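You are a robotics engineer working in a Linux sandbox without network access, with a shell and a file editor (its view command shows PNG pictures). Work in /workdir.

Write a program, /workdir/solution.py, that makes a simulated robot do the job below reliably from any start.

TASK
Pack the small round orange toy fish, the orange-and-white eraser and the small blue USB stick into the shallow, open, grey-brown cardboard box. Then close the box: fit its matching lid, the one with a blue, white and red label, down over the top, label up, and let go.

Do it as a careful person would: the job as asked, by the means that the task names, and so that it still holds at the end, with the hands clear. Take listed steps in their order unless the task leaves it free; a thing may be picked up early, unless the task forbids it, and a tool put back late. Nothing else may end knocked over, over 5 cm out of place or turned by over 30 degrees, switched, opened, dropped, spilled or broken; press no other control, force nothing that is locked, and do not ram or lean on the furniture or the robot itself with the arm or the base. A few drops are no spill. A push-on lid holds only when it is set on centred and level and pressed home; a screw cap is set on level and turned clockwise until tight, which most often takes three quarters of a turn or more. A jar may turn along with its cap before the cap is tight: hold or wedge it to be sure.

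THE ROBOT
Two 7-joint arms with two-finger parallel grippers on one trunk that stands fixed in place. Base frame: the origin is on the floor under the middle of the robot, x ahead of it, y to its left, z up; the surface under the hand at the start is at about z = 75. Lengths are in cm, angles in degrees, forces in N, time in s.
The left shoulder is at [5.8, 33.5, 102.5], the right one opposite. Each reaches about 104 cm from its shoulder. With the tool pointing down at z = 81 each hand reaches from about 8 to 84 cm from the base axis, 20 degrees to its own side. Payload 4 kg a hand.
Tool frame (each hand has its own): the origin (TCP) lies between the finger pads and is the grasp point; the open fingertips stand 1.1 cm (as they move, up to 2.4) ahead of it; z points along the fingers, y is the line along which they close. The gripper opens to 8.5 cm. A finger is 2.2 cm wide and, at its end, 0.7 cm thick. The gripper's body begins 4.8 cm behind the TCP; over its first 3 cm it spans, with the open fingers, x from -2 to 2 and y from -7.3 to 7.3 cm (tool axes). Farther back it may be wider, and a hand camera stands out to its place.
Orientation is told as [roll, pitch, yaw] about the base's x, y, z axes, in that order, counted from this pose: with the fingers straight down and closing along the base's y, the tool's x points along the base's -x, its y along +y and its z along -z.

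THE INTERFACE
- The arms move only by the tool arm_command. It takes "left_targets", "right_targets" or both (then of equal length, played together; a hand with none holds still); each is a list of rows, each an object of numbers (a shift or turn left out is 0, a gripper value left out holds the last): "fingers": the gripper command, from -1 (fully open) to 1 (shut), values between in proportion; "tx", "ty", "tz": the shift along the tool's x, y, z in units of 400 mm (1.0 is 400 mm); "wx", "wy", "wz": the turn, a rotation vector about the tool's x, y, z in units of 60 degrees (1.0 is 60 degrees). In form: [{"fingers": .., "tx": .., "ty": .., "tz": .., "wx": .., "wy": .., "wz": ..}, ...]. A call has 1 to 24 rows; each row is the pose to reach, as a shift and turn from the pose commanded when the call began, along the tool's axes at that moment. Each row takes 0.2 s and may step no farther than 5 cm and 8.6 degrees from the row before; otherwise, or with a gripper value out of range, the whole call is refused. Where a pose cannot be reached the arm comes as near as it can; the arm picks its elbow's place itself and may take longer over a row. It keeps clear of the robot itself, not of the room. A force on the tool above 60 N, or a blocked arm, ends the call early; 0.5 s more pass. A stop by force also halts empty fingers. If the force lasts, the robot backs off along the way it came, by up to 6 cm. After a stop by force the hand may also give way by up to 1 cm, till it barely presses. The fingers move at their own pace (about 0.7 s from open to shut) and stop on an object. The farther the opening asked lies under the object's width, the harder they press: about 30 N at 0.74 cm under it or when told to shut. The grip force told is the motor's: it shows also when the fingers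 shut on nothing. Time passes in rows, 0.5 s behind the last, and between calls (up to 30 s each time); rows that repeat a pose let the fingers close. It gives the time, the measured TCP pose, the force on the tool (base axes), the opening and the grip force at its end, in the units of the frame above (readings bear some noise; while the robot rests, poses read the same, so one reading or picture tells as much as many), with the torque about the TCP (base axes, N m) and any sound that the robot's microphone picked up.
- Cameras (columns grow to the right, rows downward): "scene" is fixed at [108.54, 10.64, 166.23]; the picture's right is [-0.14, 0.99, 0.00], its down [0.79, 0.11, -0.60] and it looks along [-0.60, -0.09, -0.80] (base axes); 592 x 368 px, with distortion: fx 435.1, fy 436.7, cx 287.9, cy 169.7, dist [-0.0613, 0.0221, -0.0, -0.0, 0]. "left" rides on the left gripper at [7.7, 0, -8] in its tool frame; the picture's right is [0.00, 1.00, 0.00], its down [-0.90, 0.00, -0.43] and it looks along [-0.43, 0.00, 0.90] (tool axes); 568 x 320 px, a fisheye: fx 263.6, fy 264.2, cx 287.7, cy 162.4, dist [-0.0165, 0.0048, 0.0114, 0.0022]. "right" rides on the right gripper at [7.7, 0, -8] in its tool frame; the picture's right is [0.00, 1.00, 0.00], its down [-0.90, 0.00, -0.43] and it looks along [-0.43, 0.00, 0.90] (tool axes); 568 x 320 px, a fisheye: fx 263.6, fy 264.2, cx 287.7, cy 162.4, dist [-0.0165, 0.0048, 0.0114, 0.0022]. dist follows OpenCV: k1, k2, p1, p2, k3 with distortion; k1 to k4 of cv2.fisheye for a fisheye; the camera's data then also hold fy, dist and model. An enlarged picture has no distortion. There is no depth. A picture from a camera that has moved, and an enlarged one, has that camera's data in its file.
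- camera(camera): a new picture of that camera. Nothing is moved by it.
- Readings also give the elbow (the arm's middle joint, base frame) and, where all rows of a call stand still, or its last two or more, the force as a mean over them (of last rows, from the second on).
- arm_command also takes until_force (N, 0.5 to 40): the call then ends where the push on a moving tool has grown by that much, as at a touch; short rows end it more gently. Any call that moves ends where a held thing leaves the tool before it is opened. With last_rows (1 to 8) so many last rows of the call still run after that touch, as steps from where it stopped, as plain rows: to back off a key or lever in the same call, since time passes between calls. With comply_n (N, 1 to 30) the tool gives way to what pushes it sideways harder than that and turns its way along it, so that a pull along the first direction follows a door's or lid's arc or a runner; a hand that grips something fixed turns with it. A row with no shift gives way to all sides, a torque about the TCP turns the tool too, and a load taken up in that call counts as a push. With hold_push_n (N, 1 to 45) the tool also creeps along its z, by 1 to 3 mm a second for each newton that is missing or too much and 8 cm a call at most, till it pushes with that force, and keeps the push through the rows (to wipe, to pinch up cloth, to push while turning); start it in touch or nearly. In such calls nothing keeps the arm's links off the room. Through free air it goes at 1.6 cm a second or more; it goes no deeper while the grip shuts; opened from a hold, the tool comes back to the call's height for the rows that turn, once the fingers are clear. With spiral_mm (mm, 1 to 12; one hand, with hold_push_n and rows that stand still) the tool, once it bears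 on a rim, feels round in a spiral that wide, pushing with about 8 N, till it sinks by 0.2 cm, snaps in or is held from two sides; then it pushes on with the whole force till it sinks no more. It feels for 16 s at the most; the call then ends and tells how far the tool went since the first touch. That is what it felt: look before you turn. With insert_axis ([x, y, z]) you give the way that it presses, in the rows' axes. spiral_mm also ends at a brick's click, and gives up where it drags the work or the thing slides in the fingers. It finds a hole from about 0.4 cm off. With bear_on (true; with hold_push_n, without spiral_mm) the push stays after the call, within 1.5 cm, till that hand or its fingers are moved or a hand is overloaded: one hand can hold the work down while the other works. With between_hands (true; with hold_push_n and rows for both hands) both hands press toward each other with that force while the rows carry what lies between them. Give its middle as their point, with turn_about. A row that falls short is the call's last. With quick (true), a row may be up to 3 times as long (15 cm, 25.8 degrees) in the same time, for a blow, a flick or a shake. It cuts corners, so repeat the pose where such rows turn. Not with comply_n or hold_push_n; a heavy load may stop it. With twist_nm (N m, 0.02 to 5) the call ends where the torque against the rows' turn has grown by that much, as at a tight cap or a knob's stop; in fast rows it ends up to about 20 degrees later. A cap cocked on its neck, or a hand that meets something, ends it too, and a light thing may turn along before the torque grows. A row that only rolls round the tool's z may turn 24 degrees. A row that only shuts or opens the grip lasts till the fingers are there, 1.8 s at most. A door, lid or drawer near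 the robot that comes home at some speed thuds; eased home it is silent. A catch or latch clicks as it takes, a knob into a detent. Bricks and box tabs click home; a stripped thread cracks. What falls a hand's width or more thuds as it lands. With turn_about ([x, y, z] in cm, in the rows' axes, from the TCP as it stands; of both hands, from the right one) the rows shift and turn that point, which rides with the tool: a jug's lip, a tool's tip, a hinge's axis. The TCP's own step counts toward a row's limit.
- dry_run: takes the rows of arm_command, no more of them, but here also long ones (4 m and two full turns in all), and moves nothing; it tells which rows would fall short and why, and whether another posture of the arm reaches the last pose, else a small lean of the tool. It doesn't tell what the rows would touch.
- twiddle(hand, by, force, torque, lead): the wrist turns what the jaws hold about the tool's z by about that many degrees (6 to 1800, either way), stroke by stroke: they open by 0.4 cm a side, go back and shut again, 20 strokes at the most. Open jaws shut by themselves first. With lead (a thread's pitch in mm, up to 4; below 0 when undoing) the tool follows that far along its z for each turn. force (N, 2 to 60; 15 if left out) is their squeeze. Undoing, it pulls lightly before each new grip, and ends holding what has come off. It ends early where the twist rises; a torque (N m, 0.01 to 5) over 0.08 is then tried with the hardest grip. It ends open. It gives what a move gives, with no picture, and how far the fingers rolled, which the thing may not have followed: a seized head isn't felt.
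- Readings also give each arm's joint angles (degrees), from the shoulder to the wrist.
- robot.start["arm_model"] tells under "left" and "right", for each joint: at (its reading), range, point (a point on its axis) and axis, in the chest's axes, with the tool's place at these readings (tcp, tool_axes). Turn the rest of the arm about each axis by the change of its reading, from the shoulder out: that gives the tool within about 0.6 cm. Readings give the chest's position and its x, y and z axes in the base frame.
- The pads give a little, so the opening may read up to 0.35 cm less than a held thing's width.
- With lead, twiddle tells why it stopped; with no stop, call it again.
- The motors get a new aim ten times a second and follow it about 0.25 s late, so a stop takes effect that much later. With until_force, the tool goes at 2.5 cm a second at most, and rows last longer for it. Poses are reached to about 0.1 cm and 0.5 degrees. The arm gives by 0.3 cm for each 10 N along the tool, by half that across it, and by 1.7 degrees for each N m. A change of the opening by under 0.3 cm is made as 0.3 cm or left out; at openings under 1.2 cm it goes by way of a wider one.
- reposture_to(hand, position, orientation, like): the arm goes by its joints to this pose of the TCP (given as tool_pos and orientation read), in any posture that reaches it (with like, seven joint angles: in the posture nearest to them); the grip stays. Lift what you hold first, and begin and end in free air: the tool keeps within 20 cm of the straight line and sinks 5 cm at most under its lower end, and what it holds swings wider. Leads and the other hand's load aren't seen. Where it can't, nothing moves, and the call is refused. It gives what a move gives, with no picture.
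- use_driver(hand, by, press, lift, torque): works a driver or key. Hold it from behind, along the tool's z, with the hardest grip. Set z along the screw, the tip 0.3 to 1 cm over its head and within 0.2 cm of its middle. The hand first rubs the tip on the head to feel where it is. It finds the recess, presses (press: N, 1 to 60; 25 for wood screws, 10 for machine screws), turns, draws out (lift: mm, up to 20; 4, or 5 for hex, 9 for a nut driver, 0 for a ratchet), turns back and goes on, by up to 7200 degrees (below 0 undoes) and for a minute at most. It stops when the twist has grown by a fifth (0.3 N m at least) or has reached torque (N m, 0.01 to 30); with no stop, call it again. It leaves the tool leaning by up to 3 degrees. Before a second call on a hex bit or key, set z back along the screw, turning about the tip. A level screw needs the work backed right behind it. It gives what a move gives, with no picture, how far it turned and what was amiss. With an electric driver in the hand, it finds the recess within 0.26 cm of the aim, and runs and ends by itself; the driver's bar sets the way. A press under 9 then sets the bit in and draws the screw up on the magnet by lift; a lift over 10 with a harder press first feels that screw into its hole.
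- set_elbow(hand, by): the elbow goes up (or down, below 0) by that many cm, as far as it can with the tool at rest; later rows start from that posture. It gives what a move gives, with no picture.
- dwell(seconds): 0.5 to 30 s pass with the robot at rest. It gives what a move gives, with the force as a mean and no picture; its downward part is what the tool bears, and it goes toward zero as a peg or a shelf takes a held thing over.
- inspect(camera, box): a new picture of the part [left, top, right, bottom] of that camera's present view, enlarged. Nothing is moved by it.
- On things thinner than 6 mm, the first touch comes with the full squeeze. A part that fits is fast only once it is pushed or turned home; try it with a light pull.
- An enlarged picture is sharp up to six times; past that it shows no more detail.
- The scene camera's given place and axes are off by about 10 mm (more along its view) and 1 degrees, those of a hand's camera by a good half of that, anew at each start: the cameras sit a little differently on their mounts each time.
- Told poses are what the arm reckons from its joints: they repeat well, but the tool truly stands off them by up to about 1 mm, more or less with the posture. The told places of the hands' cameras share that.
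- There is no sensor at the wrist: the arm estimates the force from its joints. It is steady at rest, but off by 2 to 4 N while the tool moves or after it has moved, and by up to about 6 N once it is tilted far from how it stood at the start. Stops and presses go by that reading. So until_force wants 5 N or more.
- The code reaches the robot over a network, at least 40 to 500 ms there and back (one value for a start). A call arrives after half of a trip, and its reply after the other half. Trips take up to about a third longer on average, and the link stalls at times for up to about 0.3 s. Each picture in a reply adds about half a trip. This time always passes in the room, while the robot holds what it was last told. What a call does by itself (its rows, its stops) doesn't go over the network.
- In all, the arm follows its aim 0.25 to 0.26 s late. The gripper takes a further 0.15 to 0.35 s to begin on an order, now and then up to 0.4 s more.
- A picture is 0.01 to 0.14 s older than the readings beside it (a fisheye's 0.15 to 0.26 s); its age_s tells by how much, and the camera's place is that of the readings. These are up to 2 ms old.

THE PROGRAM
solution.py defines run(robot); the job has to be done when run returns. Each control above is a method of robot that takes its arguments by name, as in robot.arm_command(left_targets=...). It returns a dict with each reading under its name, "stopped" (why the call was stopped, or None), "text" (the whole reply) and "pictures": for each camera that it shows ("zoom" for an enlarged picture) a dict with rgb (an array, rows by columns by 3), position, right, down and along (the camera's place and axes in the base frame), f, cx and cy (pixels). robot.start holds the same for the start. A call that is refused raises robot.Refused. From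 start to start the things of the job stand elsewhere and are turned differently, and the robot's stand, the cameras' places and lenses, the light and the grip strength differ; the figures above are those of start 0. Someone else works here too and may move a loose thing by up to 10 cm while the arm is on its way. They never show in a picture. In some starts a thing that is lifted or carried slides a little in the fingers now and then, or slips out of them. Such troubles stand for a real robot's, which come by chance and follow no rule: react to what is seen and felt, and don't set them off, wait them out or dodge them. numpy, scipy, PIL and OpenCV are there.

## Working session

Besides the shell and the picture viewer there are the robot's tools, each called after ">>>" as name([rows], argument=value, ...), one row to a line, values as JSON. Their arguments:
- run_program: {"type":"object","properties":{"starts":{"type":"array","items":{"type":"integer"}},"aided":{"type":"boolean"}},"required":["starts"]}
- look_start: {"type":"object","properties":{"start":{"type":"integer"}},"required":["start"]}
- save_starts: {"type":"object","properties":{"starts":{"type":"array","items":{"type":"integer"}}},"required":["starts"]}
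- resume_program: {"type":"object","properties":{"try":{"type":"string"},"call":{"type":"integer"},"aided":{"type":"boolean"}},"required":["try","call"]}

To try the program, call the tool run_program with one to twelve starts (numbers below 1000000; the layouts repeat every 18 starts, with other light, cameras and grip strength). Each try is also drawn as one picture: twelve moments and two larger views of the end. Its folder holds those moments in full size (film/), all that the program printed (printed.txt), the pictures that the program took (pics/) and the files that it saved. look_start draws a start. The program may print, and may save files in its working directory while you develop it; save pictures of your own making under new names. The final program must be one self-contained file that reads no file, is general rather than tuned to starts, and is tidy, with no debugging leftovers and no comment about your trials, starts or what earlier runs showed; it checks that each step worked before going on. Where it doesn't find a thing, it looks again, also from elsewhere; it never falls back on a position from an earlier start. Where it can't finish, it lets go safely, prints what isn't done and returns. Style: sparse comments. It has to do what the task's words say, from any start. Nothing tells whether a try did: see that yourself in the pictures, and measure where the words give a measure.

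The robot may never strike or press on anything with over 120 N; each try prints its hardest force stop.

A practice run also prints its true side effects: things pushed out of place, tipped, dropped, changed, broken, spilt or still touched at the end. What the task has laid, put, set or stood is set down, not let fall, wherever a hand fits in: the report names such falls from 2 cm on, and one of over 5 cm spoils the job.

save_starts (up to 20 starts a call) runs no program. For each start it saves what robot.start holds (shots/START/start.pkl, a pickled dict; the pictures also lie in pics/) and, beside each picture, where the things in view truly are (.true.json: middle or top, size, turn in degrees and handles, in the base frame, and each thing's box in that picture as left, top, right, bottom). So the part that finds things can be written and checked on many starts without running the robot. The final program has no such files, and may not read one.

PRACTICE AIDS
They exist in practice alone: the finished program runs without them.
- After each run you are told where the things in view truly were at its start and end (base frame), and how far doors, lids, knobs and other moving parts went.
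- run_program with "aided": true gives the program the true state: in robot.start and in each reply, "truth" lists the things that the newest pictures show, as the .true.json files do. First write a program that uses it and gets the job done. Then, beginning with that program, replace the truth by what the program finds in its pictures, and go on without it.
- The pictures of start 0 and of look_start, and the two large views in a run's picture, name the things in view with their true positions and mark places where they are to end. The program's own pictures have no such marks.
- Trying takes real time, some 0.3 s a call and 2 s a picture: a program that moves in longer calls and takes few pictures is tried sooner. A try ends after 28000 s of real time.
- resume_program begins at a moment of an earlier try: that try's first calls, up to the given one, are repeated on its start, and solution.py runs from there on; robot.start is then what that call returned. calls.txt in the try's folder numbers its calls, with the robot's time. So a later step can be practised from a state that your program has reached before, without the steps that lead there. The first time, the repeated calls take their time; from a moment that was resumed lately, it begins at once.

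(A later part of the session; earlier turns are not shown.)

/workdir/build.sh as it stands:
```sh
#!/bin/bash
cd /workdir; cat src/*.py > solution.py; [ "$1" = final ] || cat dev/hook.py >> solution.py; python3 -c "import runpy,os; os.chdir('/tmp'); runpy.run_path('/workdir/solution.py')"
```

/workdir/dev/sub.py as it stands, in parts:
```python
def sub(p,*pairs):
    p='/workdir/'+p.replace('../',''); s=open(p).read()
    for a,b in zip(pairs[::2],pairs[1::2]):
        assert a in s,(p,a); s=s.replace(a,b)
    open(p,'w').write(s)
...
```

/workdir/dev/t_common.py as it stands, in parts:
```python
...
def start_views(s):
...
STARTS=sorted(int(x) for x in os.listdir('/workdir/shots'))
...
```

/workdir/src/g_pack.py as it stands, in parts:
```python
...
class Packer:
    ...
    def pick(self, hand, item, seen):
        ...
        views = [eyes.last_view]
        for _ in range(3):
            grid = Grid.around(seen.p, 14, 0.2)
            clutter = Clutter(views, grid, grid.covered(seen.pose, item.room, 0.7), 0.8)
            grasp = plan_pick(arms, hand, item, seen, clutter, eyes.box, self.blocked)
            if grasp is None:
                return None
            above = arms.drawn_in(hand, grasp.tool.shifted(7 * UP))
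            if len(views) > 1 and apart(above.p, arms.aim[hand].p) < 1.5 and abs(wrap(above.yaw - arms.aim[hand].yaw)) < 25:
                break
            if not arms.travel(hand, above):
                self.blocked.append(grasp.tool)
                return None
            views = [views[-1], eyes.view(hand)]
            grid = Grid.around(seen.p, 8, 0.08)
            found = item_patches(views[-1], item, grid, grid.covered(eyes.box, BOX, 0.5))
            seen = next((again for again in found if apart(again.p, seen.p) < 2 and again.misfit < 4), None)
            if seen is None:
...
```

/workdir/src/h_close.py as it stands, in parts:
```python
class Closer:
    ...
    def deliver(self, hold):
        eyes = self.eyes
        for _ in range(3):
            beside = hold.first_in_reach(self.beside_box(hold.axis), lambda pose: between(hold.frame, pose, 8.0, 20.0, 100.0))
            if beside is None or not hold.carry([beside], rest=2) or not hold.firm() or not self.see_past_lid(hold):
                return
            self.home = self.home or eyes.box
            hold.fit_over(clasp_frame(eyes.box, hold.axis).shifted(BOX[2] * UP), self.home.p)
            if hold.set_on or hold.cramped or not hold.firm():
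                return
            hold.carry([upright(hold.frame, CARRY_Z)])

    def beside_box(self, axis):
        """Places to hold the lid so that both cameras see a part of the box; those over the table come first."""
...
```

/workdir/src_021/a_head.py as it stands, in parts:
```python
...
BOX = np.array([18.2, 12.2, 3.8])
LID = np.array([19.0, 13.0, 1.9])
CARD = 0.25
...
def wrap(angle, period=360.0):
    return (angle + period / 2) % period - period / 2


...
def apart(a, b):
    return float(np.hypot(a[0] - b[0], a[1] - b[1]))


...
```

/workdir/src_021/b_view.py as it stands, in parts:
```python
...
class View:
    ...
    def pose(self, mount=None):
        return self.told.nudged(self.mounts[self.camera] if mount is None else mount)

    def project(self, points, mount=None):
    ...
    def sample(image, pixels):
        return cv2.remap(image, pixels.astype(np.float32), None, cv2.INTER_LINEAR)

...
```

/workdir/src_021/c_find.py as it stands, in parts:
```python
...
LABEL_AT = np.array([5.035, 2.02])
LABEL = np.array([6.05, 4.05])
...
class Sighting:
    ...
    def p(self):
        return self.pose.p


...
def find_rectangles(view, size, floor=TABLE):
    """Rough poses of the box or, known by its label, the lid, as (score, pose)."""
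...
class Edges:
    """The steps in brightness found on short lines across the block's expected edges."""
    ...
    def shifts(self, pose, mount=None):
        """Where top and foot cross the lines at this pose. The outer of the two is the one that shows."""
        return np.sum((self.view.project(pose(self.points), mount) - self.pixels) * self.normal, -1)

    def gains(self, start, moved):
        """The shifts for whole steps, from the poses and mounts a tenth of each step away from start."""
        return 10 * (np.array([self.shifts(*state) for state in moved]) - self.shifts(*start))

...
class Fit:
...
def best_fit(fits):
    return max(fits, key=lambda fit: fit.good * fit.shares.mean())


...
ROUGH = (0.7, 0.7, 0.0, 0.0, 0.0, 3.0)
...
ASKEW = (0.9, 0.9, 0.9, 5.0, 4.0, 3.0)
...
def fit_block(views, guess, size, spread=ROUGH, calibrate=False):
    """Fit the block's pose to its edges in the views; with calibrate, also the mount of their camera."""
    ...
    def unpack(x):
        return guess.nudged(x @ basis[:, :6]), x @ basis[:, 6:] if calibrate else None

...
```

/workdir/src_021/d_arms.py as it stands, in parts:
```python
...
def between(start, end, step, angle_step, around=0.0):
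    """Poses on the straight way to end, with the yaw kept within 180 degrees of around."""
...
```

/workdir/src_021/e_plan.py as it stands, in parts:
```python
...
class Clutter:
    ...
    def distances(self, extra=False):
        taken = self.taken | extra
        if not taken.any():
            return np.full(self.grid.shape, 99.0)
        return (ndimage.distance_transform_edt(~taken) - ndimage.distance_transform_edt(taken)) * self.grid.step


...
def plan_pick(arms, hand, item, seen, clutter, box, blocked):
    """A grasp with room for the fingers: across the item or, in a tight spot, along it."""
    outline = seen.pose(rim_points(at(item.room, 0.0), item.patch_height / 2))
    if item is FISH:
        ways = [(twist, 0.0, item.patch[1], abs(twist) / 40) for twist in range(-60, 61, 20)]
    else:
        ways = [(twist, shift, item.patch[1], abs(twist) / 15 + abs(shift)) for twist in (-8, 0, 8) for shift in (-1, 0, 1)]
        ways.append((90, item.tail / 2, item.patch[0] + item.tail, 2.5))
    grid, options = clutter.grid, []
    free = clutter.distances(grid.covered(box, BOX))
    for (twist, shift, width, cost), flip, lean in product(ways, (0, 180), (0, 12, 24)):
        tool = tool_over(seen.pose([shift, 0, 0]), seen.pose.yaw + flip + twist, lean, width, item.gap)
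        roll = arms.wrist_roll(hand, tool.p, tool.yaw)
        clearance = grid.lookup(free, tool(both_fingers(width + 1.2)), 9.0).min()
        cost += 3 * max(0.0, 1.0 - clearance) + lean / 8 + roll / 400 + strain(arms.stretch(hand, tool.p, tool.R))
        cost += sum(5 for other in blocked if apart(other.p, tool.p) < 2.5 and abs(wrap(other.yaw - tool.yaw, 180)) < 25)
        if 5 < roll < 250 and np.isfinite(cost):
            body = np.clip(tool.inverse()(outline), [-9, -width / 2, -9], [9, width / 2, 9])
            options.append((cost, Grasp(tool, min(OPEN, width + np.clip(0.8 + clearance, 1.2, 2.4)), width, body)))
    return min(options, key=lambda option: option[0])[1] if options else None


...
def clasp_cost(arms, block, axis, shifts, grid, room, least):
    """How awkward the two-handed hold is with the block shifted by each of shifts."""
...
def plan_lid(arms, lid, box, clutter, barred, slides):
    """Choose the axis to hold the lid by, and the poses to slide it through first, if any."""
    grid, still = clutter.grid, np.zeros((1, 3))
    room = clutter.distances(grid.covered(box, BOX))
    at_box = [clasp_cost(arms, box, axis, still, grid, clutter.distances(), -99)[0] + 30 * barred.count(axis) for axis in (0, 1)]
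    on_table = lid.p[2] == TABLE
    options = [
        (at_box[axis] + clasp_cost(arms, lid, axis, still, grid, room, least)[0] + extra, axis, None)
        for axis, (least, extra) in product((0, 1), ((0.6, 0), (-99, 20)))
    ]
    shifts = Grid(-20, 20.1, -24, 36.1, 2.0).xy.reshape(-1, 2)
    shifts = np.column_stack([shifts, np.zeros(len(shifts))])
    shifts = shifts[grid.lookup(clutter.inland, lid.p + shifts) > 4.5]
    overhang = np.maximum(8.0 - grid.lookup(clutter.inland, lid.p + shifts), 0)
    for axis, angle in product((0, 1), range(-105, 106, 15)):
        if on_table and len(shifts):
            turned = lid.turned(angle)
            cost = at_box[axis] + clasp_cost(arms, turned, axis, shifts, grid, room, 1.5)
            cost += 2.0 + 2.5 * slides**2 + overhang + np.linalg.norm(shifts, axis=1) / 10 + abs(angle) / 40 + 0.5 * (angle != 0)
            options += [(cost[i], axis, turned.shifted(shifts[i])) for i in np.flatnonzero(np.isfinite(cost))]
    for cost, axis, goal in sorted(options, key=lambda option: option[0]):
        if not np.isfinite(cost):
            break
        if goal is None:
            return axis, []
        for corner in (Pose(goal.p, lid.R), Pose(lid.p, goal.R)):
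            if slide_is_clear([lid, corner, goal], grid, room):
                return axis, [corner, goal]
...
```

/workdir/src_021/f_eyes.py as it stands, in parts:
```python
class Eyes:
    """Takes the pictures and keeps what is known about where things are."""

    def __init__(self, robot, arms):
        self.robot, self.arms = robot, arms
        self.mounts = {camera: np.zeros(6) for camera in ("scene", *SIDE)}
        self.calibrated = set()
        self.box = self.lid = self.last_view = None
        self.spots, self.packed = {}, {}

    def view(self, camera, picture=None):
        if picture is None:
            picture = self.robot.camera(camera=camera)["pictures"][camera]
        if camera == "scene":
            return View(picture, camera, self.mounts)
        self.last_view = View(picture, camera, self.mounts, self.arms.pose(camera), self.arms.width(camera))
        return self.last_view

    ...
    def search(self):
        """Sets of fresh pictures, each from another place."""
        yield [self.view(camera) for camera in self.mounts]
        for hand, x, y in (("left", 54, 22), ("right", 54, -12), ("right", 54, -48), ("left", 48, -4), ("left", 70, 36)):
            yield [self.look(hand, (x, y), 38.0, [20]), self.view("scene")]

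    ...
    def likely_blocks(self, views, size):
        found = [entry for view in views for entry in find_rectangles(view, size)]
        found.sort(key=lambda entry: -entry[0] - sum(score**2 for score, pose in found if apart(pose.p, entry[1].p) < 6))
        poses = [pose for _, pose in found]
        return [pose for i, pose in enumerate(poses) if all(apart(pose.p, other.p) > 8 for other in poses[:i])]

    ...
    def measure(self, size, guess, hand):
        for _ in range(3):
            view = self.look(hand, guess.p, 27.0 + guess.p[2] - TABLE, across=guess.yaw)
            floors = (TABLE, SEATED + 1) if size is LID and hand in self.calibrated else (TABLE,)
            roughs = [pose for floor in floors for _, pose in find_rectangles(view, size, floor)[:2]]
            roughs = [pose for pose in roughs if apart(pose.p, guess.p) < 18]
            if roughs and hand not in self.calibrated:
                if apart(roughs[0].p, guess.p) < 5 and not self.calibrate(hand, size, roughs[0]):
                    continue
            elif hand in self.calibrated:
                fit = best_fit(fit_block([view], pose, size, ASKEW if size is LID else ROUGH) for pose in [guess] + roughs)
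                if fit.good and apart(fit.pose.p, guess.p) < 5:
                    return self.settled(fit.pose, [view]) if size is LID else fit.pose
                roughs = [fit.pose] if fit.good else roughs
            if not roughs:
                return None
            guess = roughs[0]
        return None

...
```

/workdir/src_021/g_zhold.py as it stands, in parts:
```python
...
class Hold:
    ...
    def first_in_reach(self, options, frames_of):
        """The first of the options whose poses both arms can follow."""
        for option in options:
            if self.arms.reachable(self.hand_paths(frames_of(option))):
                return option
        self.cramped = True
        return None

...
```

```bash
cd /workdir && cat src/b_view.py src/c_find.py src/g_zhold.py; which black autopep8 pyflakes flake8 ruff pylint 2>/dev/null
```

```text
class Grid:
    """A level raster over the table: rows run along x, columns along y."""

    def __init__(self, x0, x1, y0, y1, step):
        self.origin, self.step = np.array([x0, y0], float), step
        self.xy = np.stack(np.meshgrid(np.arange(x0, x1, step), np.arange(y0, y1, step), indexing="ij"), -1)
        self.shape = self.xy.shape[:2]

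    @classmethod
    def around(cls, centre, half, step):
        return cls(centre[0] - half, centre[0] + half, centre[1] - half, centre[1] + half, step)

    def lookup(self, image, points, outside=0.0):
        index = (np.asarray(points)[..., :2] - self.origin) / self.step
        return ndimage.map_coordinates(image, np.moveaxis(index, -1, 0), order=1, cval=outside)

    def disc(self, radius):
        size = 2 * int(round(radius / self.step)) + 1
        return cv2.getStructuringElement(cv2.MORPH_ELLIPSE, (size, size))

    def covered(self, pose, size, margin=0.0):
        local = (self.xy - pose.p[:2]) @ spin(pose.yaw)[:2, :2]
        return (np.abs(local) <= size[:2] / 2 + margin).all(-1)


class View:
    """A picture with its camera model. Colours are scaled so that the table top is white."""

    def __init__(self, picture, camera, mounts, tool=None, width=OPEN):
        self.camera, self.mounts, self.lens = camera, mounts, picture
        axes = np.column_stack([picture[key] for key in ("right", "down", "along")])
        self.told = Pose(np.array(picture["position"], float), Rotation.from_matrix(axes).as_matrix())
        rgb = picture["rgb"].astype(np.float32)
        self.usable = np.ones(rgb.shape[:2], np.uint8)
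        if picture.get("model") == "fisheye":
            rows, columns = np.indices(rgb.shape[:2])
            self.usable[np.hypot(columns - picture["cx"], rows - picture["cy"]) > 1.04 * picture["f"]] = 0
        if tool is not None:
            for side in (1, -1):
                knuckles = [(x, side * y, -5.5) for x in (-2.5, 2.5) for y in (0, 7.5)]
                finger = finger_outline(width, side)
                for part in (finger, np.vstack([finger[-6:], knuckles])):
                    self.hide(tool(part), 14)
            if width < OPEN - 0.5:
                self.hide(tool(list(product((-4.2, 4.2), (-width / 2, width / 2), (0.0, 3.5)))), 4)
        self.rgb = rgb
        samples, seen = self.from_above(Grid(*AREA, 1.0), TABLE)
        samples = samples[seen] if seen.sum() > 50 else rgb.reshape(-1, 3)
        level = samples.min(1)
        self.rgb = rgb / np.maximum(np.median(samples[level >= np.percentile(level, 65)], 0), 1.0)
        self.value = cv2.GaussianBlur(self.rgb, (0, 0), 0.7).max(2)

    def pose(self, mount=None):
        return self.told.nudged(self.mounts[self.camera] if mount is None else mount)

    def project(self, points, mount=None):
        lens, local = self.lens, self.pose(mount).inverse()(points)
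        depth = np.maximum(local[..., 2], 1e-3)
        radius = np.maximum(np.hypot(local[..., 0], local[..., 1]), 1e-9)
        if lens.get("model") == "fisheye":
            angle, terms = np.arctan2(radius, depth), lens["dist"]
        else:
            angle, terms = np.minimum(radius / depth, 2.0), lens.get("dist", [0, 0])[:2]
        scale = angle * (1 + sum(k * angle ** (2 * i + 2) for i, k in enumerate(terms))) / radius
        focal = [lens["f"], lens.get("fy", lens["f"])]
        return local[..., :2] * scale[..., None] * focal + [lens["cx"], lens["cy"]]

    def hide(self, points, margin):
        outline = cv2.convexHull(self.project(points).round().astype(np.int32))
        cv2.fillConvexPoly(self.usable, outline, 0)
        cv2.polylines(self.usable, [outline], True, 0, 2 * margin + 1)

    @staticmethod
    def sample(image, pixels):
        return cv2.remap(image, pixels.astype(np.float32), None, cv2.INTER_LINEAR)

    def sees(self, pixels):
        return self.sample(self.usable.astype(np.float32), pixels) > 0.99

    def from_above(self, grid, z):
        """The picture laid onto the level plane at z, and where it shows that plane."""
        pixels = self.project(np.dstack([grid.xy, np.full(grid.shape, z)]))
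        return self.sample(self.rgb, pixels), self.sees(pixels)


@dataclass(frozen=True)
class Item:
    name: str
    hue: float
    patch: tuple  # length and width of the coloured part
    fill: float  # how much of that rectangle it covers
    patch_height: float
    tail: float  # length of the rest, at one end of the coloured part
    gap: float  # under the fingertips when it is gripped

    @property
    def room(self):
        return np.array([self.patch[0] + 2 * self.tail, self.patch[1]])


FISH = Item("toy fish", 19.0, (2.6, 2.3), 0.76, 2.0, 0.6, 0.9)
ERASER = Item("eraser", 23.0, (3.9, 2.3), 0.92, 1.1, 2.2, 0.15)
STICK = Item("USB stick", 218.0, (4.0, 1.8), 0.9, 0.7, 1.2, 0.15)
ITEMS = (FISH, ERASER, STICK)
LABEL_HUE = 201.0
LABEL_AT = np.array([5.035, 2.02])
LABEL = np.array([6.05, 4.05])


@dataclass
class Sighting:
    """The middle of an item's coloured part, with x toward its tail."""

    pose: Pose
    misfit: float

    @property
    def p(self):
        return self.pose.p


def coloured(rgb, hue, spread, saturation, value):
    hsv = cv2.cvtColor(rgb, cv2.COLOR_RGB2HSV)
    return (np.abs(wrap(hsv[..., 0] - hue)) < spread) & (hsv[..., 1] > saturation) & (hsv[..., 2] > value)


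def bare(rgb):
    """Where the table top shows, lit or shaded."""
    low, high = rgb.min(-1), rgb.max(-1)
    return (low > 0.48) & (high - low < 0.22 * high)


def tail_first(view, item, pose):
    """The pose turned toward the end at which the three edges of a pale tail show."""
    start, half, z = item.patch[0] / 2, item.patch[1] / 2, item.patch_height
    steps, spots = np.linspace(-0.45, 0.25, 8), np.linspace(0.15, 0.9, 6)
    edges = [[[(start + u * item.tail, side * (half + d), z) for d in steps] for u in spots] for side in (1, -1)]
    edges.append([[(start + item.tail + d, (2 * u - 1) * half, z) for d in steps] for u in spots])

    def sharpness(end):
        return sum(np.abs(np.diff(view.sample(view.value, view.project(end(edge))).mean(0))).max() ** 0.5 for edge in edges)

    return max([pose, pose.turned(180)], key=sharpness)


def item_patches(view, item, grid, boxed):
    """Sightings of the item's coloured part; boxed marks the cells that lie in the box."""
    rgb, seen = view.from_above(grid, TABLE + item.patch_height)
    mask = coloured(rgb, item.hue, 12, 0.48, np.where(boxed, 0.14, 0.25)) & seen
    mask = cv2.morphologyEx(mask.astype(np.uint8), cv2.MORPH_CLOSE, grid.disc(0.25))
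    labels, _ = ndimage.label(ndimage.binary_fill_holes(mask))
    hsv, table, found = cv2.cvtColor(rgb, cv2.COLOR_RGB2HSV), bare(rgb) | boxed, []
    for index in np.flatnonzero(np.bincount(labels.ravel())[1:] * grid.step**2 > 1.2) + 1:
        blob = labels == index
        corners = cv2.boxPoints(cv2.minAreaRect(grid.xy[blob].astype(np.float32)))
        along, across = sorted((corners[1] - corners[0], corners[2] - corners[1]), key=np.linalg.norm)[::-1]
        size = np.array([np.linalg.norm(along), np.linalg.norm(across)]) + grid.step / 2
        if size[0] > 7.0:
            continue
        away = ndimage.distance_transform_edt(~blob) * grid.step
        ring = table[(away > 0.8) & (away < 1.8) & seen]
        hue, saturation, _ = np.median(hsv[blob], 0)
        misfit = (
            abs(wrap(hue - item.hue)) / 5
            + abs(blob.sum() * grid.step**2 / size.prod() - item.fill) / 0.2
            + max(0.0, 0.62 - saturation) / 0.08
            + abs(np.log(size[0] / item.patch[0])) / 0.3
            + abs(np.log(size[1] / item.patch[1])) / 0.6
            + max(0.0, 0.55 - ring.sum() / max(ring.size, 1)) / 0.15
            + 2.0 * (not seen[away < 0.25].all())
        )
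        if item is FISH:
            depth = ndimage.distance_transform_edt(blob)
            centre = grid.xy[depth > 0.8 * depth.max()].mean(0)
            spokes = grid.xy[blob] - centre
            pose = Pose(at(centre, TABLE), spin(heading(spokes[np.argmax(np.hypot(*spokes.T))])))
        else:
            pose = tail_first(view, item, Pose(at(corners.mean(0), TABLE), spin(heading(along))))
        found.append(Sighting(pose, float(misfit)))
    return found


def find_items(view, grid, box, limit):
    """For each item its sightings, the likeliest first. A patch counts only for the item that it fits best."""
    boxed = np.zeros(grid.shape, bool) if box is None else grid.covered(box, BOX, 0.5)
    found = {item: item_patches(view, item, grid, boxed) for item in ITEMS}
    rivals = sum(found.values(), [])

    def fits_best(seen):
        return seen.misfit <= min([limit] + [rival.misfit for rival in rivals if apart(rival.p, seen.p) < 1.3])

    return {item: sorted(filter(fits_best, found[item]), key=lambda seen: seen.misfit) for item in ITEMS}


def outline_kernel(size, yaw, step, band=1.2):
    grid = Grid.around((step / 2, step / 2), step * (int(13.5 / step) + 0.5), step)
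    local = np.abs(grid.xy @ spin(yaw)[:2, :2])
    outside = (local - size[:2] / 2).max(-1)
    kernel = np.where(np.abs(outside) < band, np.clip(outside / step, -1, 1), 0)
    plus, minus = np.maximum(kernel, 0), np.maximum(-kernel, 0)
    return (plus / plus.sum() - minus / minus.sum()).astype(np.float32), (outside < -0.5).astype(np.float32)


def find_rectangles(view, size, floor=TABLE):
    """Rough poses of the box or, known by its label, the lid, as (score, pose)."""
    grid, labelled = Grid(*AREA, 0.5), size is LID
    (low, low_seen), (top, top_seen) = (view.from_above(grid, floor + z) for z in (0, size[2]))
    # The block's footprint is what looks dark both on the plane of its foot and on that of its top.
    light = np.log(np.clip(np.maximum(low.min(2), top.min(2)), 0.3, 0.8) / 0.3) / np.log(0.8 / 0.3)
    light = np.where(low_seen & top_seen, light, 0.5).astype(np.float32)
    blue = (coloured(top, LABEL_HUE, 8, 0.33, 0.3) & top_seen).astype(np.float32)
    yaws, scores = np.arange(0, 180, 5), []
    for yaw in yaws:
        edge, inside = outline_kernel(size, yaw, grid.step)
        label = np.minimum(cv2.filter2D(blue, -1, inside, borderType=cv2.BORDER_CONSTANT) * grid.step**2 / 6, 1)
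        pale = cv2.filter2D(light, -1, inside / inside.sum())
        scores.append(cv2.filter2D(light, -1, edge) - 0.3 * pale - 0.5 * (1 - label if labelled else label))
    best, which, found = np.max(scores, 0), np.argmax(scores, 0), []
    for _ in range(3):
        cell = np.unravel_index(np.argmax(best), grid.shape)
        pose = Pose(at(grid.xy[cell], floor), spin(yaws[which[cell]]))
        if labelled and np.sum((grid.xy - pose.p[:2])[grid.covered(pose, size) & (blue > 0)] @ pose.R[:2, 0]) < 0:
            pose = pose.turned(180)
        found.append((float(best[cell]), pose))
        best[np.hypot(*(grid.xy - pose.p[:2]).T).T < 7] = -9
    return [entry for entry in found if entry[0] > 0.2]


def outline_points(size):
    """Points on the block's edges, top and foot, with their outward way and the worth of a rising and a falling step."""
    inner = (LABEL_AT, LABEL / 2, size[2], (0.0, 1.0)) if size is LID else ((0, 0), size / 2 - CARD, size[2], (0.5, 0.25))
    parts = []
    for centre, half, foot, worth in (((0, 0), size / 2, 0.0, (1.0, 0.7)), inner):
        for axis, sign in product((0, 1), (1, -1)):
            outward = sign * np.eye(3)[axis]
            for along in np.arange(0.6 - half[1 - axis], half[1 - axis] - 0.59, 0.4):
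                spot = half[axis] * outward[:2] + along * np.eye(2)[1 - axis] + centre
                parts.append((at(spot, size[2]), at(spot, foot), outward, worth))
    return [np.array(column) for column in zip(*parts)]


class Edges:
    """The steps in brightness found on short lines across the block's expected edges."""

    STEP = 0.25

    def __init__(self, view, pose, mount, size, reach):
        top, foot, outward, worth = outline_points(size)
        pixels = view.project(pose(top), mount)
        tangent = (view.project(pose(top + 0.1 * np.cross(UP, outward)), mount) - pixels) / 0.1
        scale = np.linalg.norm(tangent, axis=1, keepdims=True)
        normal = np.column_stack([tangent[:, 1], -tangent[:, 0]]) / np.maximum(scale, 1e-6)
        normal *= np.sign(np.sum(normal * (view.project(pose(top + 0.1 * outward), mount) - pixels), 1))[:, None]
        self.view, self.points, self.pixels, self.normal = view, np.array([top, foot]), pixels, normal
        self.pixels = pixels = pixels + self.shifts(pose, mount).max(0)[:, None] * normal
        span = np.ceil(reach * np.median(scale)) + 5
        self.offsets = np.arange(-span, span + 0.1, self.STEP)
        lines = pixels[:, None] + self.offsets[:, None] * normal[:, None]
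        profile = np.mean([view.sample(view.value, lines + u * tangent[:, None]) for u in np.linspace(-0.4, 0.4, 7)], 0)
        slope = ndimage.gaussian_filter1d(profile, 0.6 / self.STEP, order=1, mode="nearest") / self.STEP
        contrast = np.abs(slope) / (profile + 0.1)
        strength = contrast**2 / (contrast**2 + 0.025**2) * np.minimum(0.45 + 4 * np.abs(slope), 1.0)
        # Every edge has dark card on one side; that of a shadow on the table has not.
        strength *= np.clip((0.72 - ndimage.minimum_filter1d(profile, 13)) / 0.15, 0.2, 1.0)
        peak = (np.abs(slope) == ndimage.maximum_filter1d(np.abs(slope), 5)) & view.sees(lines)
        self.steps = peak * strength * np.where(slope > 0, worth[:, :1], worth[:, 1:])
        self.worth = worth.max(1) * view.sees(pixels[None])[0]

    def shifts(self, pose, mount=None):
        """Where top and foot cross the lines at this pose. The outer of the two is the one that shows."""
        return np.sum((self.view.project(pose(self.points), mount) - self.pixels) * self.normal, -1)

    def gains(self, start, moved):
        """The shifts for whole steps, from the poses and mounts a tenth of each step away from start."""
        return 10 * (np.array([self.shifts(*state) for state in moved]) - self.shifts(*start))

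    def support(self, shifts, blur):
        """For each row of shifts, how much edge lies under the points."""
        response = ndimage.gaussian_filter1d(self.steps, blur / self.STEP) * blur / self.STEP * np.sqrt(2 * np.pi)
        index = np.clip(((shifts - self.offsets[0]) / self.STEP + 0.5).astype(int), 0, len(self.offsets) - 1)
        return response[np.arange(len(self.pixels)), index].sum(-1)

    def match(self, blur):
        """The step nearest to each point, as its offset and its weight."""
        near = self.steps * np.exp(-0.5 * (self.offsets / blur) ** 2)
        return self.offsets[near.argmax(1)], near.max(1)


def search(score, size):
    """Where score is highest, sought by ever narrower sampling around a unit normal guess."""
    random, best = np.random.default_rng(0), np.zeros((40, size))
    for index, blur in enumerate(np.geomspace(3.5, 0.8, 4 + size)):
        trials = random.choice(best, 2500) + random.multivariate_normal(np.zeros(size), 0.4 * np.cov(best.T), 2500)
        fresh = random.random(trials.shape) < (0.5 / size if index else 1.0)
        trials = np.vstack([np.where(fresh, 1.2 * random.normal(size=trials.shape), trials), best])
        best = trials[np.argsort(np.sum(trials**2, 1) - score(trials, blur))[:40]]
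    return best[0]


@dataclass
class Fit:
    pose: Pose
    mount: np.ndarray
    shares: np.ndarray  # for each view, how much of the outline was found
    slack: float

    @property
    def good(self):
        return self.shares.mean() > 0.29 and self.slack < 0.15


def best_fit(fits):
    return max(fits, key=lambda fit: fit.good * fit.shares.mean())


# How far a guess may be off: along x, y and z in cm, and about them in degrees.
ROUGH = (0.7, 0.7, 0.0, 0.0, 0.0, 3.0)
KNOWN = (0.15, 0.15, 0.0, 0.0, 0.0, 0.7)
HELD = (0.25, 0.25, 0.25, 1.2, 1.2, 0.7)
ASKEW = (0.9, 0.9, 0.9, 5.0, 4.0, 3.0)
MOUNT = (0.45, 0.45, 0.8, 0.5, 0.5, 0.4)


def fit_block(views, guess, size, spread=ROUGH, calibrate=False):
    """Fit the block's pose to its edges in the views; with calibrate, also the mount of their camera."""
    scales = np.concatenate([spread, np.multiply(MOUNT, calibrate)])
    basis = np.diag(scales)[scales > 0]

    def unpack(x):
        return guess.nudged(x @ basis[:, :6]), x @ basis[:, 6:] if calibrate else None

    def score(trials, blur):
        return sum(edge.support((base + np.tensordot(trials, gain, 1)).max(1), blur) for edge, base, gain in models)

    def residuals(x):
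        errors = [(edge.shifts(*unpack(x)).max(0) - offset) * weight**0.5 for edge, (offset, weight) in zip(edges, matches)]
        return np.concatenate(errors + [0.8 * x])

    edges = [Edges(view, guess, None, size, 2.5 * max(spread[:3]) + 0.2 * max(spread[3:]) + calibrate) for view in views]
    models = [(edge, edge.shifts(guess), edge.gains(unpack(np.zeros(len(basis))), map(unpack, 0.1 * np.eye(len(basis))))) for edge in edges]
    x = search(score, len(basis))
    for blur in (1.3, 1.0, 0.8):
        edges = [Edges(view, *unpack(x), size, 0.0) for view in views]
        matches = [edge.match(blur) for edge in edges]
        x = least_squares(residuals, x, loss="soft_l1", f_scale=0.7).x
    pose, mount = unpack(x)
    shares = np.array([weight.sum() / max(edge.worth.sum(), 20.0) for edge, (_, weight) in zip(edges, matches)])
    # slack: how far the block could shift or turn on the table unnoticed, in cm at its corners
    moved = [(pose.nudged(move), mount) for move in np.diag([0.1, 0.1, 0, 0, 0, 0.5])[[0, 1, 5]]]
    gains = [edge.gains((pose, mount), moved)[:, 0] * weight for edge, (_, weight) in zip(edges, matches)]
    return Fit(pose, mount, shares, 1 / max(np.linalg.svd(np.hstack(gains), compute_uv=False)[-1], 0.01))


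# Fitting the lid: its hooked corner's offset from the box's corner (x, y, z), and how much its sides rise.
# Pushing on while levelling keeps the box in that corner, which leaves all the play to the two far walls.
POISED, HOOKED = (0.55, 0.55, 0.9, 1.9), (0.55, 0.55, -1.05, 1.9)
NUDGES = [(x, y, -1.05, 1.9) for x, y in ((-0.35, 0.55), (-0.35, -0.3), (-0.55, -0.3), (-0.55, -0.5))]
LEVELLING = [(-0.65, -0.6, -0.85, 1.3), (-0.9, -0.8, -0.75, 0.4), (-0.9, -0.8, -0.8, 0.0)]
LOWERED = (-0.85, -0.75, -1.5, 0.0)


class Hold:
    """The lid between the open fingers of both hands."""

    def __init__(self, arms, eyes, axis):
        self.arms, self.eyes, self.axis = arms, eyes, axis
        self.frame = clasp_frame(eyes.lid, axis)
        self.lid_in_frame = self.frame.inverse() @ eyes.lid
        self.taken = self.set_on = self.cramped = False

    def take(self):
        arms, low = self.arms, clasp(self.frame, self.axis, CLASP_GAP)
        arms.move_both({hand: tool.shifted(3 * UP) for hand, tool in low.items()}, 2.0)
        arms.move_both(low, 1.0, until_force=7)
        if all(arms.pose(hand).p[2] < tool.p[2] + 0.3 for hand, tool in low.items()):
            self.taken = arms.move_both(clasp(self.frame, self.axis, -SQUEEZE), 0.4, rest=1)
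        return self.firm()

    def firm(self):
        """With the lid between them the hands stand farther apart than they were told to."""
        hands = clasp(self.frame, self.axis, -SQUEEZE / 2)
        span = np.linalg.norm(self.arms.pose("left").p - self.arms.pose("right").p)
        return self.taken and span > np.linalg.norm(hands["left"].p - hands["right"].p)

    def correct(self, lid):
        self.eyes.lid, self.frame = lid, lid @ self.lid_in_frame.inverse()

    def hand_paths(self, frames):
        return {hand: [pose @ self.frame.inverse() @ self.arms.aim[hand] for pose in frames] for hand in SIDE}

    def first_in_reach(self, options, frames_of):
        """The first of the options whose poses both arms can follow."""
        for option in options:
            if self.arms.reachable(self.hand_paths(frames_of(option))):
                return option
        self.cramped = True
        return None

    def carry(self, targets, step=2.5, rest=0, **options):
        """Take the lid's frame through the targets; False if it was stopped."""
        grip, path = self.arms.aim["right"].inverse() @ self.frame, [self.frame]
        for target in targets:
            path += between(path[-1], target, step, 5.0, 100.0)
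        done = self.arms.follow(self.hand_paths(path[1:] + path[-1:] * rest), **options)
        self.correct(self.arms.aim["right"] @ grip @ self.lid_in_frame)
        self.cramped |= self.arms.fell_short()
        return done

    def fit_over(self, rim, home):
        """Hook one corner of the lid over the rim, nudge the box square into it, then level and lower the lid."""
        astray = (rim.p - home - [0.3, 0.0, 0.0]) @ rim.R[:, :2]

        def poses(corner, steps):
            return [hooked(rim, self.axis, corner, step[:3], step[3]) for step in np.array(steps)]

        # The box is nudged away from the hooked corner, so take the one that sends it back to its place.
        corners = sorted(np.array(list(product((1, -1), repeat=2))), key=lambda corner: -corner @ astray)
        corner = self.first_in_reach(corners, lambda corner: poses(corner, [POISED, HOOKED, NUDGES[-1], LOWERED]))
        if corner is None or not self.carry(poses(corner, [POISED]), 2.0):
            return False
        if not self.carry(poses(corner, [HOOKED]), 0.4, until_force=7) or not self.firm():
            return False
        self.carry(poses(corner, np.repeat(NUDGES, 2, 0)), 0.3)
        self.carry(poses(corner, LEVELLING), 0.15)
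        self.carry(poses(corner, [LOWERED]), 0.25, until_force=7)
        self.eyes.box = Pose(at(self.frame.p, TABLE), self.eyes.box.R)
        self.set_on = True
        return True

    def let_go(self):
        arms = self.arms
        outward = (SQUEEZE + 1.0) * self.taken * level_unit(arms.aim["left"].p - arms.aim["right"].p)
        arms.move_both({hand: arms.aim[hand].shifted(side * outward) for hand, side in SIDE.items()}, 0.5)
        arms.move_both({hand: arms.drawn_in(hand, arms.aim[hand].shifted(9 * UP)) for hand in SIDE}, 3.0)
```

```bash
cd /workdir/dev && cat > p.py <<'E'
from sub import *
sub('src/c_find.py',
'''        return sum(np.abs(np.diff(view.sample(view.value, view.project(end(edge))).mean(0))).max() ** 0.5 for edge in edges)
''','''        profiles = [view.sample(view.value, view.project(end(edge))).mean(0) for edge in edges]
        return sum(np.abs(np.diff(profile)).max() ** 0.5 for profile in profiles)
''',
'''    """Points on the block's edges, top and foot, with their outward way and the worth of a rising and a falling step."""
    inner = (LABEL_AT, LABEL / 2, size[2], (0.0, 1.0)) if size is LID else ((0, 0), size / 2 - CARD, size[2], (0.5, 0.25))
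    parts = []
    for centre, half, foot, worth in (((0, 0), size / 2, 0.0, (1.0, 0.7)), inner):
''','''    """Points on the block's edges: top, foot, outward way, and the worth of a rising and of a falling step."""
    outer = (0, 0), size / 2, 0.0, (1.0, 0.7)
    label = LABEL_AT, LABEL / 2, size[2], (0.0, 1.0)
    opening = (0, 0), size / 2 - CARD, size[2], (0.5, 0.25)
    parts = []
    for centre, half, foot, worth in (outer, label if size is LID else opening):
''',
'''        errors = [(edge.shifts(*unpack(x)).max(0) - offset) * weight**0.5 for edge, (offset, weight) in zip(edges, matches)]
''','''        errors = [
            (edge.shifts(*unpack(x)).max(0) - offset) * weight**0.5 for edge, (offset, weight) in zip(edges, matches)
        ]
''',
'''    edges = [Edges(view, guess, None, size, 2.5 * max(spread[:3]) + 0.2 * max(spread[3:]) + calibrate) for view in views]
    models = [(edge, edge.shifts(guess), edge.gains(unpack(np.zeros(len(basis))), map(unpack, 0.1 * np.eye(len(basis))))) for edge in edges]
''','''    reach = 2.5 * max(spread[:3]) + 0.2 * max(spread[3:]) + calibrate
    edges = [Edges(view, guess, None, size, reach) for view in views]
    start, steps = unpack(np.zeros(len(basis))), [unpack(x) for x in 0.1 * np.eye(len(basis))]
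    models = [(edge, edge.shifts(guess), edge.gains(start, steps)) for edge in edges]
''')
sub('src/e_plan.py',
'''        ways = [(twist, shift, item.patch[1], abs(twist) / 15 + abs(shift)) for twist in (-8, 0, 8) for shift in (-1, 0, 1)]
''','''        across = product((-8, 0, 8), (-1, 0, 1))
        ways = [(twist, shift, item.patch[1], abs(twist) / 15 + abs(shift)) for twist, shift in across]
''',
'''        cost += sum(5 for other in blocked if apart(other.p, tool.p) < 2.5 and abs(wrap(other.yaw - tool.yaw, 180)) < 25)
''','''        cost += 5 * sum(apart(other.p, tool.p) < 2.5 and abs(wrap(other.yaw - tool.yaw, 180)) < 25 for other in blocked)
''',
'''    at_box = [clasp_cost(arms, box, axis, still, grid, clutter.distances(), -99)[0] + 30 * barred.count(axis) for axis in (0, 1)]
''','''    at_box = [
        clasp_cost(arms, box, axis, still, grid, clutter.distances(), -99)[0] + 30 * barred.count(axis)
        for axis in (0, 1)
    ]
''',
'''            cost += 2.0 + 2.5 * slides**2 + overhang + np.linalg.norm(shifts, axis=1) / 10 + abs(angle) / 40 + 0.5 * (angle != 0)
''','''            cost += 2.0 + 2.5 * slides**2 + abs(angle) / 40 + 0.5 * (angle != 0)
            cost += overhang + np.linalg.norm(shifts, axis=1) / 10
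''')
sub('src/f_eyes.py',
'''        for hand, x, y in (("left", 54, 22), ("right", 54, -12), ("right", 54, -48), ("left", 48, -4), ("left", 70, 36)):
''','''        for hand, x, y in LOOKOUTS:
''',
'''class Eyes:
''','''LOOKOUTS = (("left", 54, 22), ("right", 54, -12), ("right", 54, -48), ("left", 48, -4), ("left", 70, 36))


class Eyes:
''',
'''        found.sort(key=lambda entry: -entry[0] - sum(score**2 for score, pose in found if apart(pose.p, entry[1].p) < 6))
        poses = [pose for _, pose in found]
''','''        votes = [score + sum(other**2 for other, near in found if apart(near.p, pose.p) < 6) for score, pose in found]
        poses = [found[i][1] for i in np.argsort(votes)[::-1]]
''',
'''                fit = best_fit(fit_block([view], pose, size, ASKEW if size is LID else ROUGH) for pose in [guess] + roughs)
''','''                spread = ASKEW if size is LID else ROUGH
                fit = best_fit(fit_block([view], pose, size, spread) for pose in [guess] + roughs)
''')
sub('src/g_pack.py',
'''            if len(views) > 1 and apart(above.p, arms.aim[hand].p) < 1.5 and abs(wrap(above.yaw - arms.aim[hand].yaw)) < 25:
''','''            now = arms.aim[hand]
            if len(views) > 1 and apart(above.p, now.p) < 1.5 and abs(wrap(above.yaw - now.yaw)) < 25:
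''')
sub('src/h_close.py',
'''            beside = hold.first_in_reach(self.beside_box(hold.axis), lambda pose: between(hold.frame, pose, 8.0, 20.0, 100.0))
''','''            places = self.beside_box(hold.axis)
            beside = hold.first_in_reach(places, lambda pose: between(hold.frame, pose, 8.0, 20.0, 100.0))
''')
E
python3 p.py && cd .. && awk 'length>120{print FILENAME": "FNR": "length}' src/*.py; python3 - <<'E'
# did the in-place sort with a key that reads the list see an empty list?
f=[3,1,2]
f.sort(key=lambda e:(print(len(f)),e)[1])
E
```

```text
0
0
0
```

```bash
cd /workdir/dev && cat > t_vote.py <<'E'
from t_common import *
for s in STARTS:
    V,T=start_views(s); row=[]
    for size,name in ((BOX,'flat cardboard box'),(LID,'cardboard box lid')):
        found=[e for v in V.values() for e in find_rectangles(v,size)]
        c=T[name]['centre']
        if not found: row.append('none'); continue
        votes=[score+sum(o**2 for o,n in found if apart(n.p,p.p)<6) for score,p in found]
        a=found[int(np.argmax([f[0] for f in found]))][1]; b=found[int(np.argmax(votes))][1]
        wrong=[v for v,f in zip(votes,found) if apart(f[1].p,c)>6]; wrong0=[f[0] for f in found if apart(f[1].p,c)>6]
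        row.append(f'{apart(a.p,c):5.1f} {apart(b.p,c):5.1f}  m {max(f[0] for f in found):.2f}/{max(wrong0+[0]):.2f} v {max(votes):.2f}/{max(wrong+[0]):.2f}')
    print(s,' | '.join(row))
E
python3 t_vote.py
```

```text
0   0.9   0.9  m 0.63/0.46 v 1.69/0.67 |   0.9   0.9  m 0.74/0.00 v 1.62/0.00
1   1.0   1.0  m 0.64/0.51 v 1.85/0.77 |   0.5   0.5  m 0.46/0.00 v 0.94/0.00
2   0.5   0.5  m 0.69/0.44 v 1.90/0.62 |   2.0   2.0  m 0.79/0.27 v 1.91/0.97
3   1.0   1.0  m 0.83/0.43 v 2.17/0.61 |   0.9   0.9  m 0.56/0.31 v 1.36/0.40
4   0.6   0.6  m 0.64/0.47 v 1.43/0.69 |   1.4   1.4  m 0.70/0.00 v 1.62/0.00
5   0.4   2.7  m 0.80/0.34 v 2.64/1.09 |   0.2   0.2  m 0.63/0.28 v 1.34/0.43
6   2.3   2.3  m 0.67/0.47 v 1.57/0.85 |   2.0   2.0  m 0.48/0.00 v 0.90/0.00
7   0.4   0.4  m 0.69/0.65 v 1.91/1.07 |   1.7   1.7  m 0.67/0.00 v 1.82/0.00
8   1.0   1.0  m 0.56/0.52 v 1.41/0.79 |   2.3   2.3  m 0.66/0.00 v 1.55/0.00
9   3.9   3.9  m 0.71/0.35 v 2.06/0.47 |   0.6   0.6  m 0.61/0.00 v 1.54/0.00
10   1.0   1.0  m 0.61/0.38 v 1.67/0.66 |   0.7   0.7  m 0.55/0.00 v 1.09/0.00
11   1.6   1.6  m 0.71/0.41 v 2.15/0.64 |   0.9   0.9  m 0.67/0.28 v 1.52/0.43
12   0.2   0.2  m 0.83/0.64 v 1.94/1.14 |   0.3   0.3  m 0.58/0.22 v 1.13/0.28
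13   0.8   0.8  m 0.61/0.59 v 1.25/0.94 |   0.4   0.4  m 0.74/0.00 v 1.74/0.00
14   1.1   1.1  m 0.66/0.36 v 1.90/0.50 |   0.6   0.6  m 0.62/0.00 v 1.26/0.00
15   1.4   1.4  m 0.59/0.41 v 1.41/0.57 |   2.0   2.0  m 0.74/0.00 v 1.76/0.00
16   5.8   1.2  m 0.72/0.38 v 1.31/0.67 |   4.9   4.9  m 0.85/0.28 v 1.85/0.36
17   0.4   0.4  m 0.77/0.59 v 2.18/0.94 |   4.1   4.1  m 0.46/0.20 v 0.74/0.25
18   0.7   0.7  m 0.65/0.37 v 1.55/0.56 |   1.2   1.2  m 0.64/0.00 v 1.48/0.00
19   2.1   2.1  m 0.66/0.34 v 1.89/0.46 |   0.5   0.5  m 0.54/0.00 v 1.26/0.00
20   0.5   0.5  m 0.69/0.43 v 1.74/0.62 |   3.2   3.2  m 0.79/0.29 v 1.59/0.38
21   0.8   0.8  m 0.70/0.42 v 2.03/0.87 |   0.6   0.6  m 0.64/0.21 v 1.45/0.25
22   1.4   1.4  m 0.63/0.44 v 1.68/0.63 |   1.6   1.6  m 0.62/0.00 v 1.41/0.00
23   1.5   1.5  m 0.71/0.35 v 2.13/0.55 |   0.9   0.9  m 0.68/0.23 v 1.83/0.61
24   1.4   1.4  m 0.67/0.38 v 1.84/0.59 |   1.2   1.2  m 0.44/0.00 v 0.77/0.00
25   0.4   0.4  m 0.73/0.36 v 2.00/0.50 |   0.3   0.3  m 0.60/0.22 v 1.42/0.28
26   0.8   0.8  m 0.66/0.40 v 1.45/0.55 |   1.4   1.4  m 0.74/0.00 v 1.99/0.00
27   0.9   0.9  m 0.73/0.39 v 1.89/0.54 |   1.6   1.6  m 0.57/0.00 v 1.18/0.00
28   0.6   0.6  m 0.77/0.65 v 1.78/1.08 |   0.7   0.7  m 0.49/0.22 v 0.91/0.27
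29   0.4   0.4  m 0.73/0.35 v 2.29/0.54 |   0.7   0.7  m 0.69/0.27 v 1.68/0.44
30   0.5   0.5  m 0.73/0.63 v 1.69/1.03 |   0.2   0.2  m 0.67/0.30 v 1.46/0.39
31   1.5   1.5  m 0.54/0.53 v 1.41/0.81 |   0.8   0.8  m 0.69/0.00 v 1.16/0.00
32   1.0   1.0  m 0.66/0.35 v 1.82/0.46 |   0.9   0.9  m 0.52/0.00 v 1.04/0.00
33  77.1   0.9  m 0.64/0.64 v 1.61/1.05 |   4.1   4.1  m 0.67/0.00 v 1.54/0.00
34   1.0   1.0  m 0.80/0.37 v 2.20/0.73 |   3.9   3.9  m 0.66/0.22 v 1.49/0.27
35   0.5   0.5  m 0.75/0.46 v 2.23/0.67 |   0.5   0.5  m 0.49/0.28 v 1.06/0.36
40   0.4   0.4  m 0.80/0.39 v 2.02/0.53 |   1.4   1.4  m 0.71/0.27 v 1.90/0.35
50   2.7   2.7  m 0.67/0.58 v 1.78/0.92 |   0.9   0.9  m 0.57/0.00 v 1.15/0.00
```

```bash
cd /workdir && ./build.sh && grep -n "truth" src/*.py
```

```text
(no output)
```

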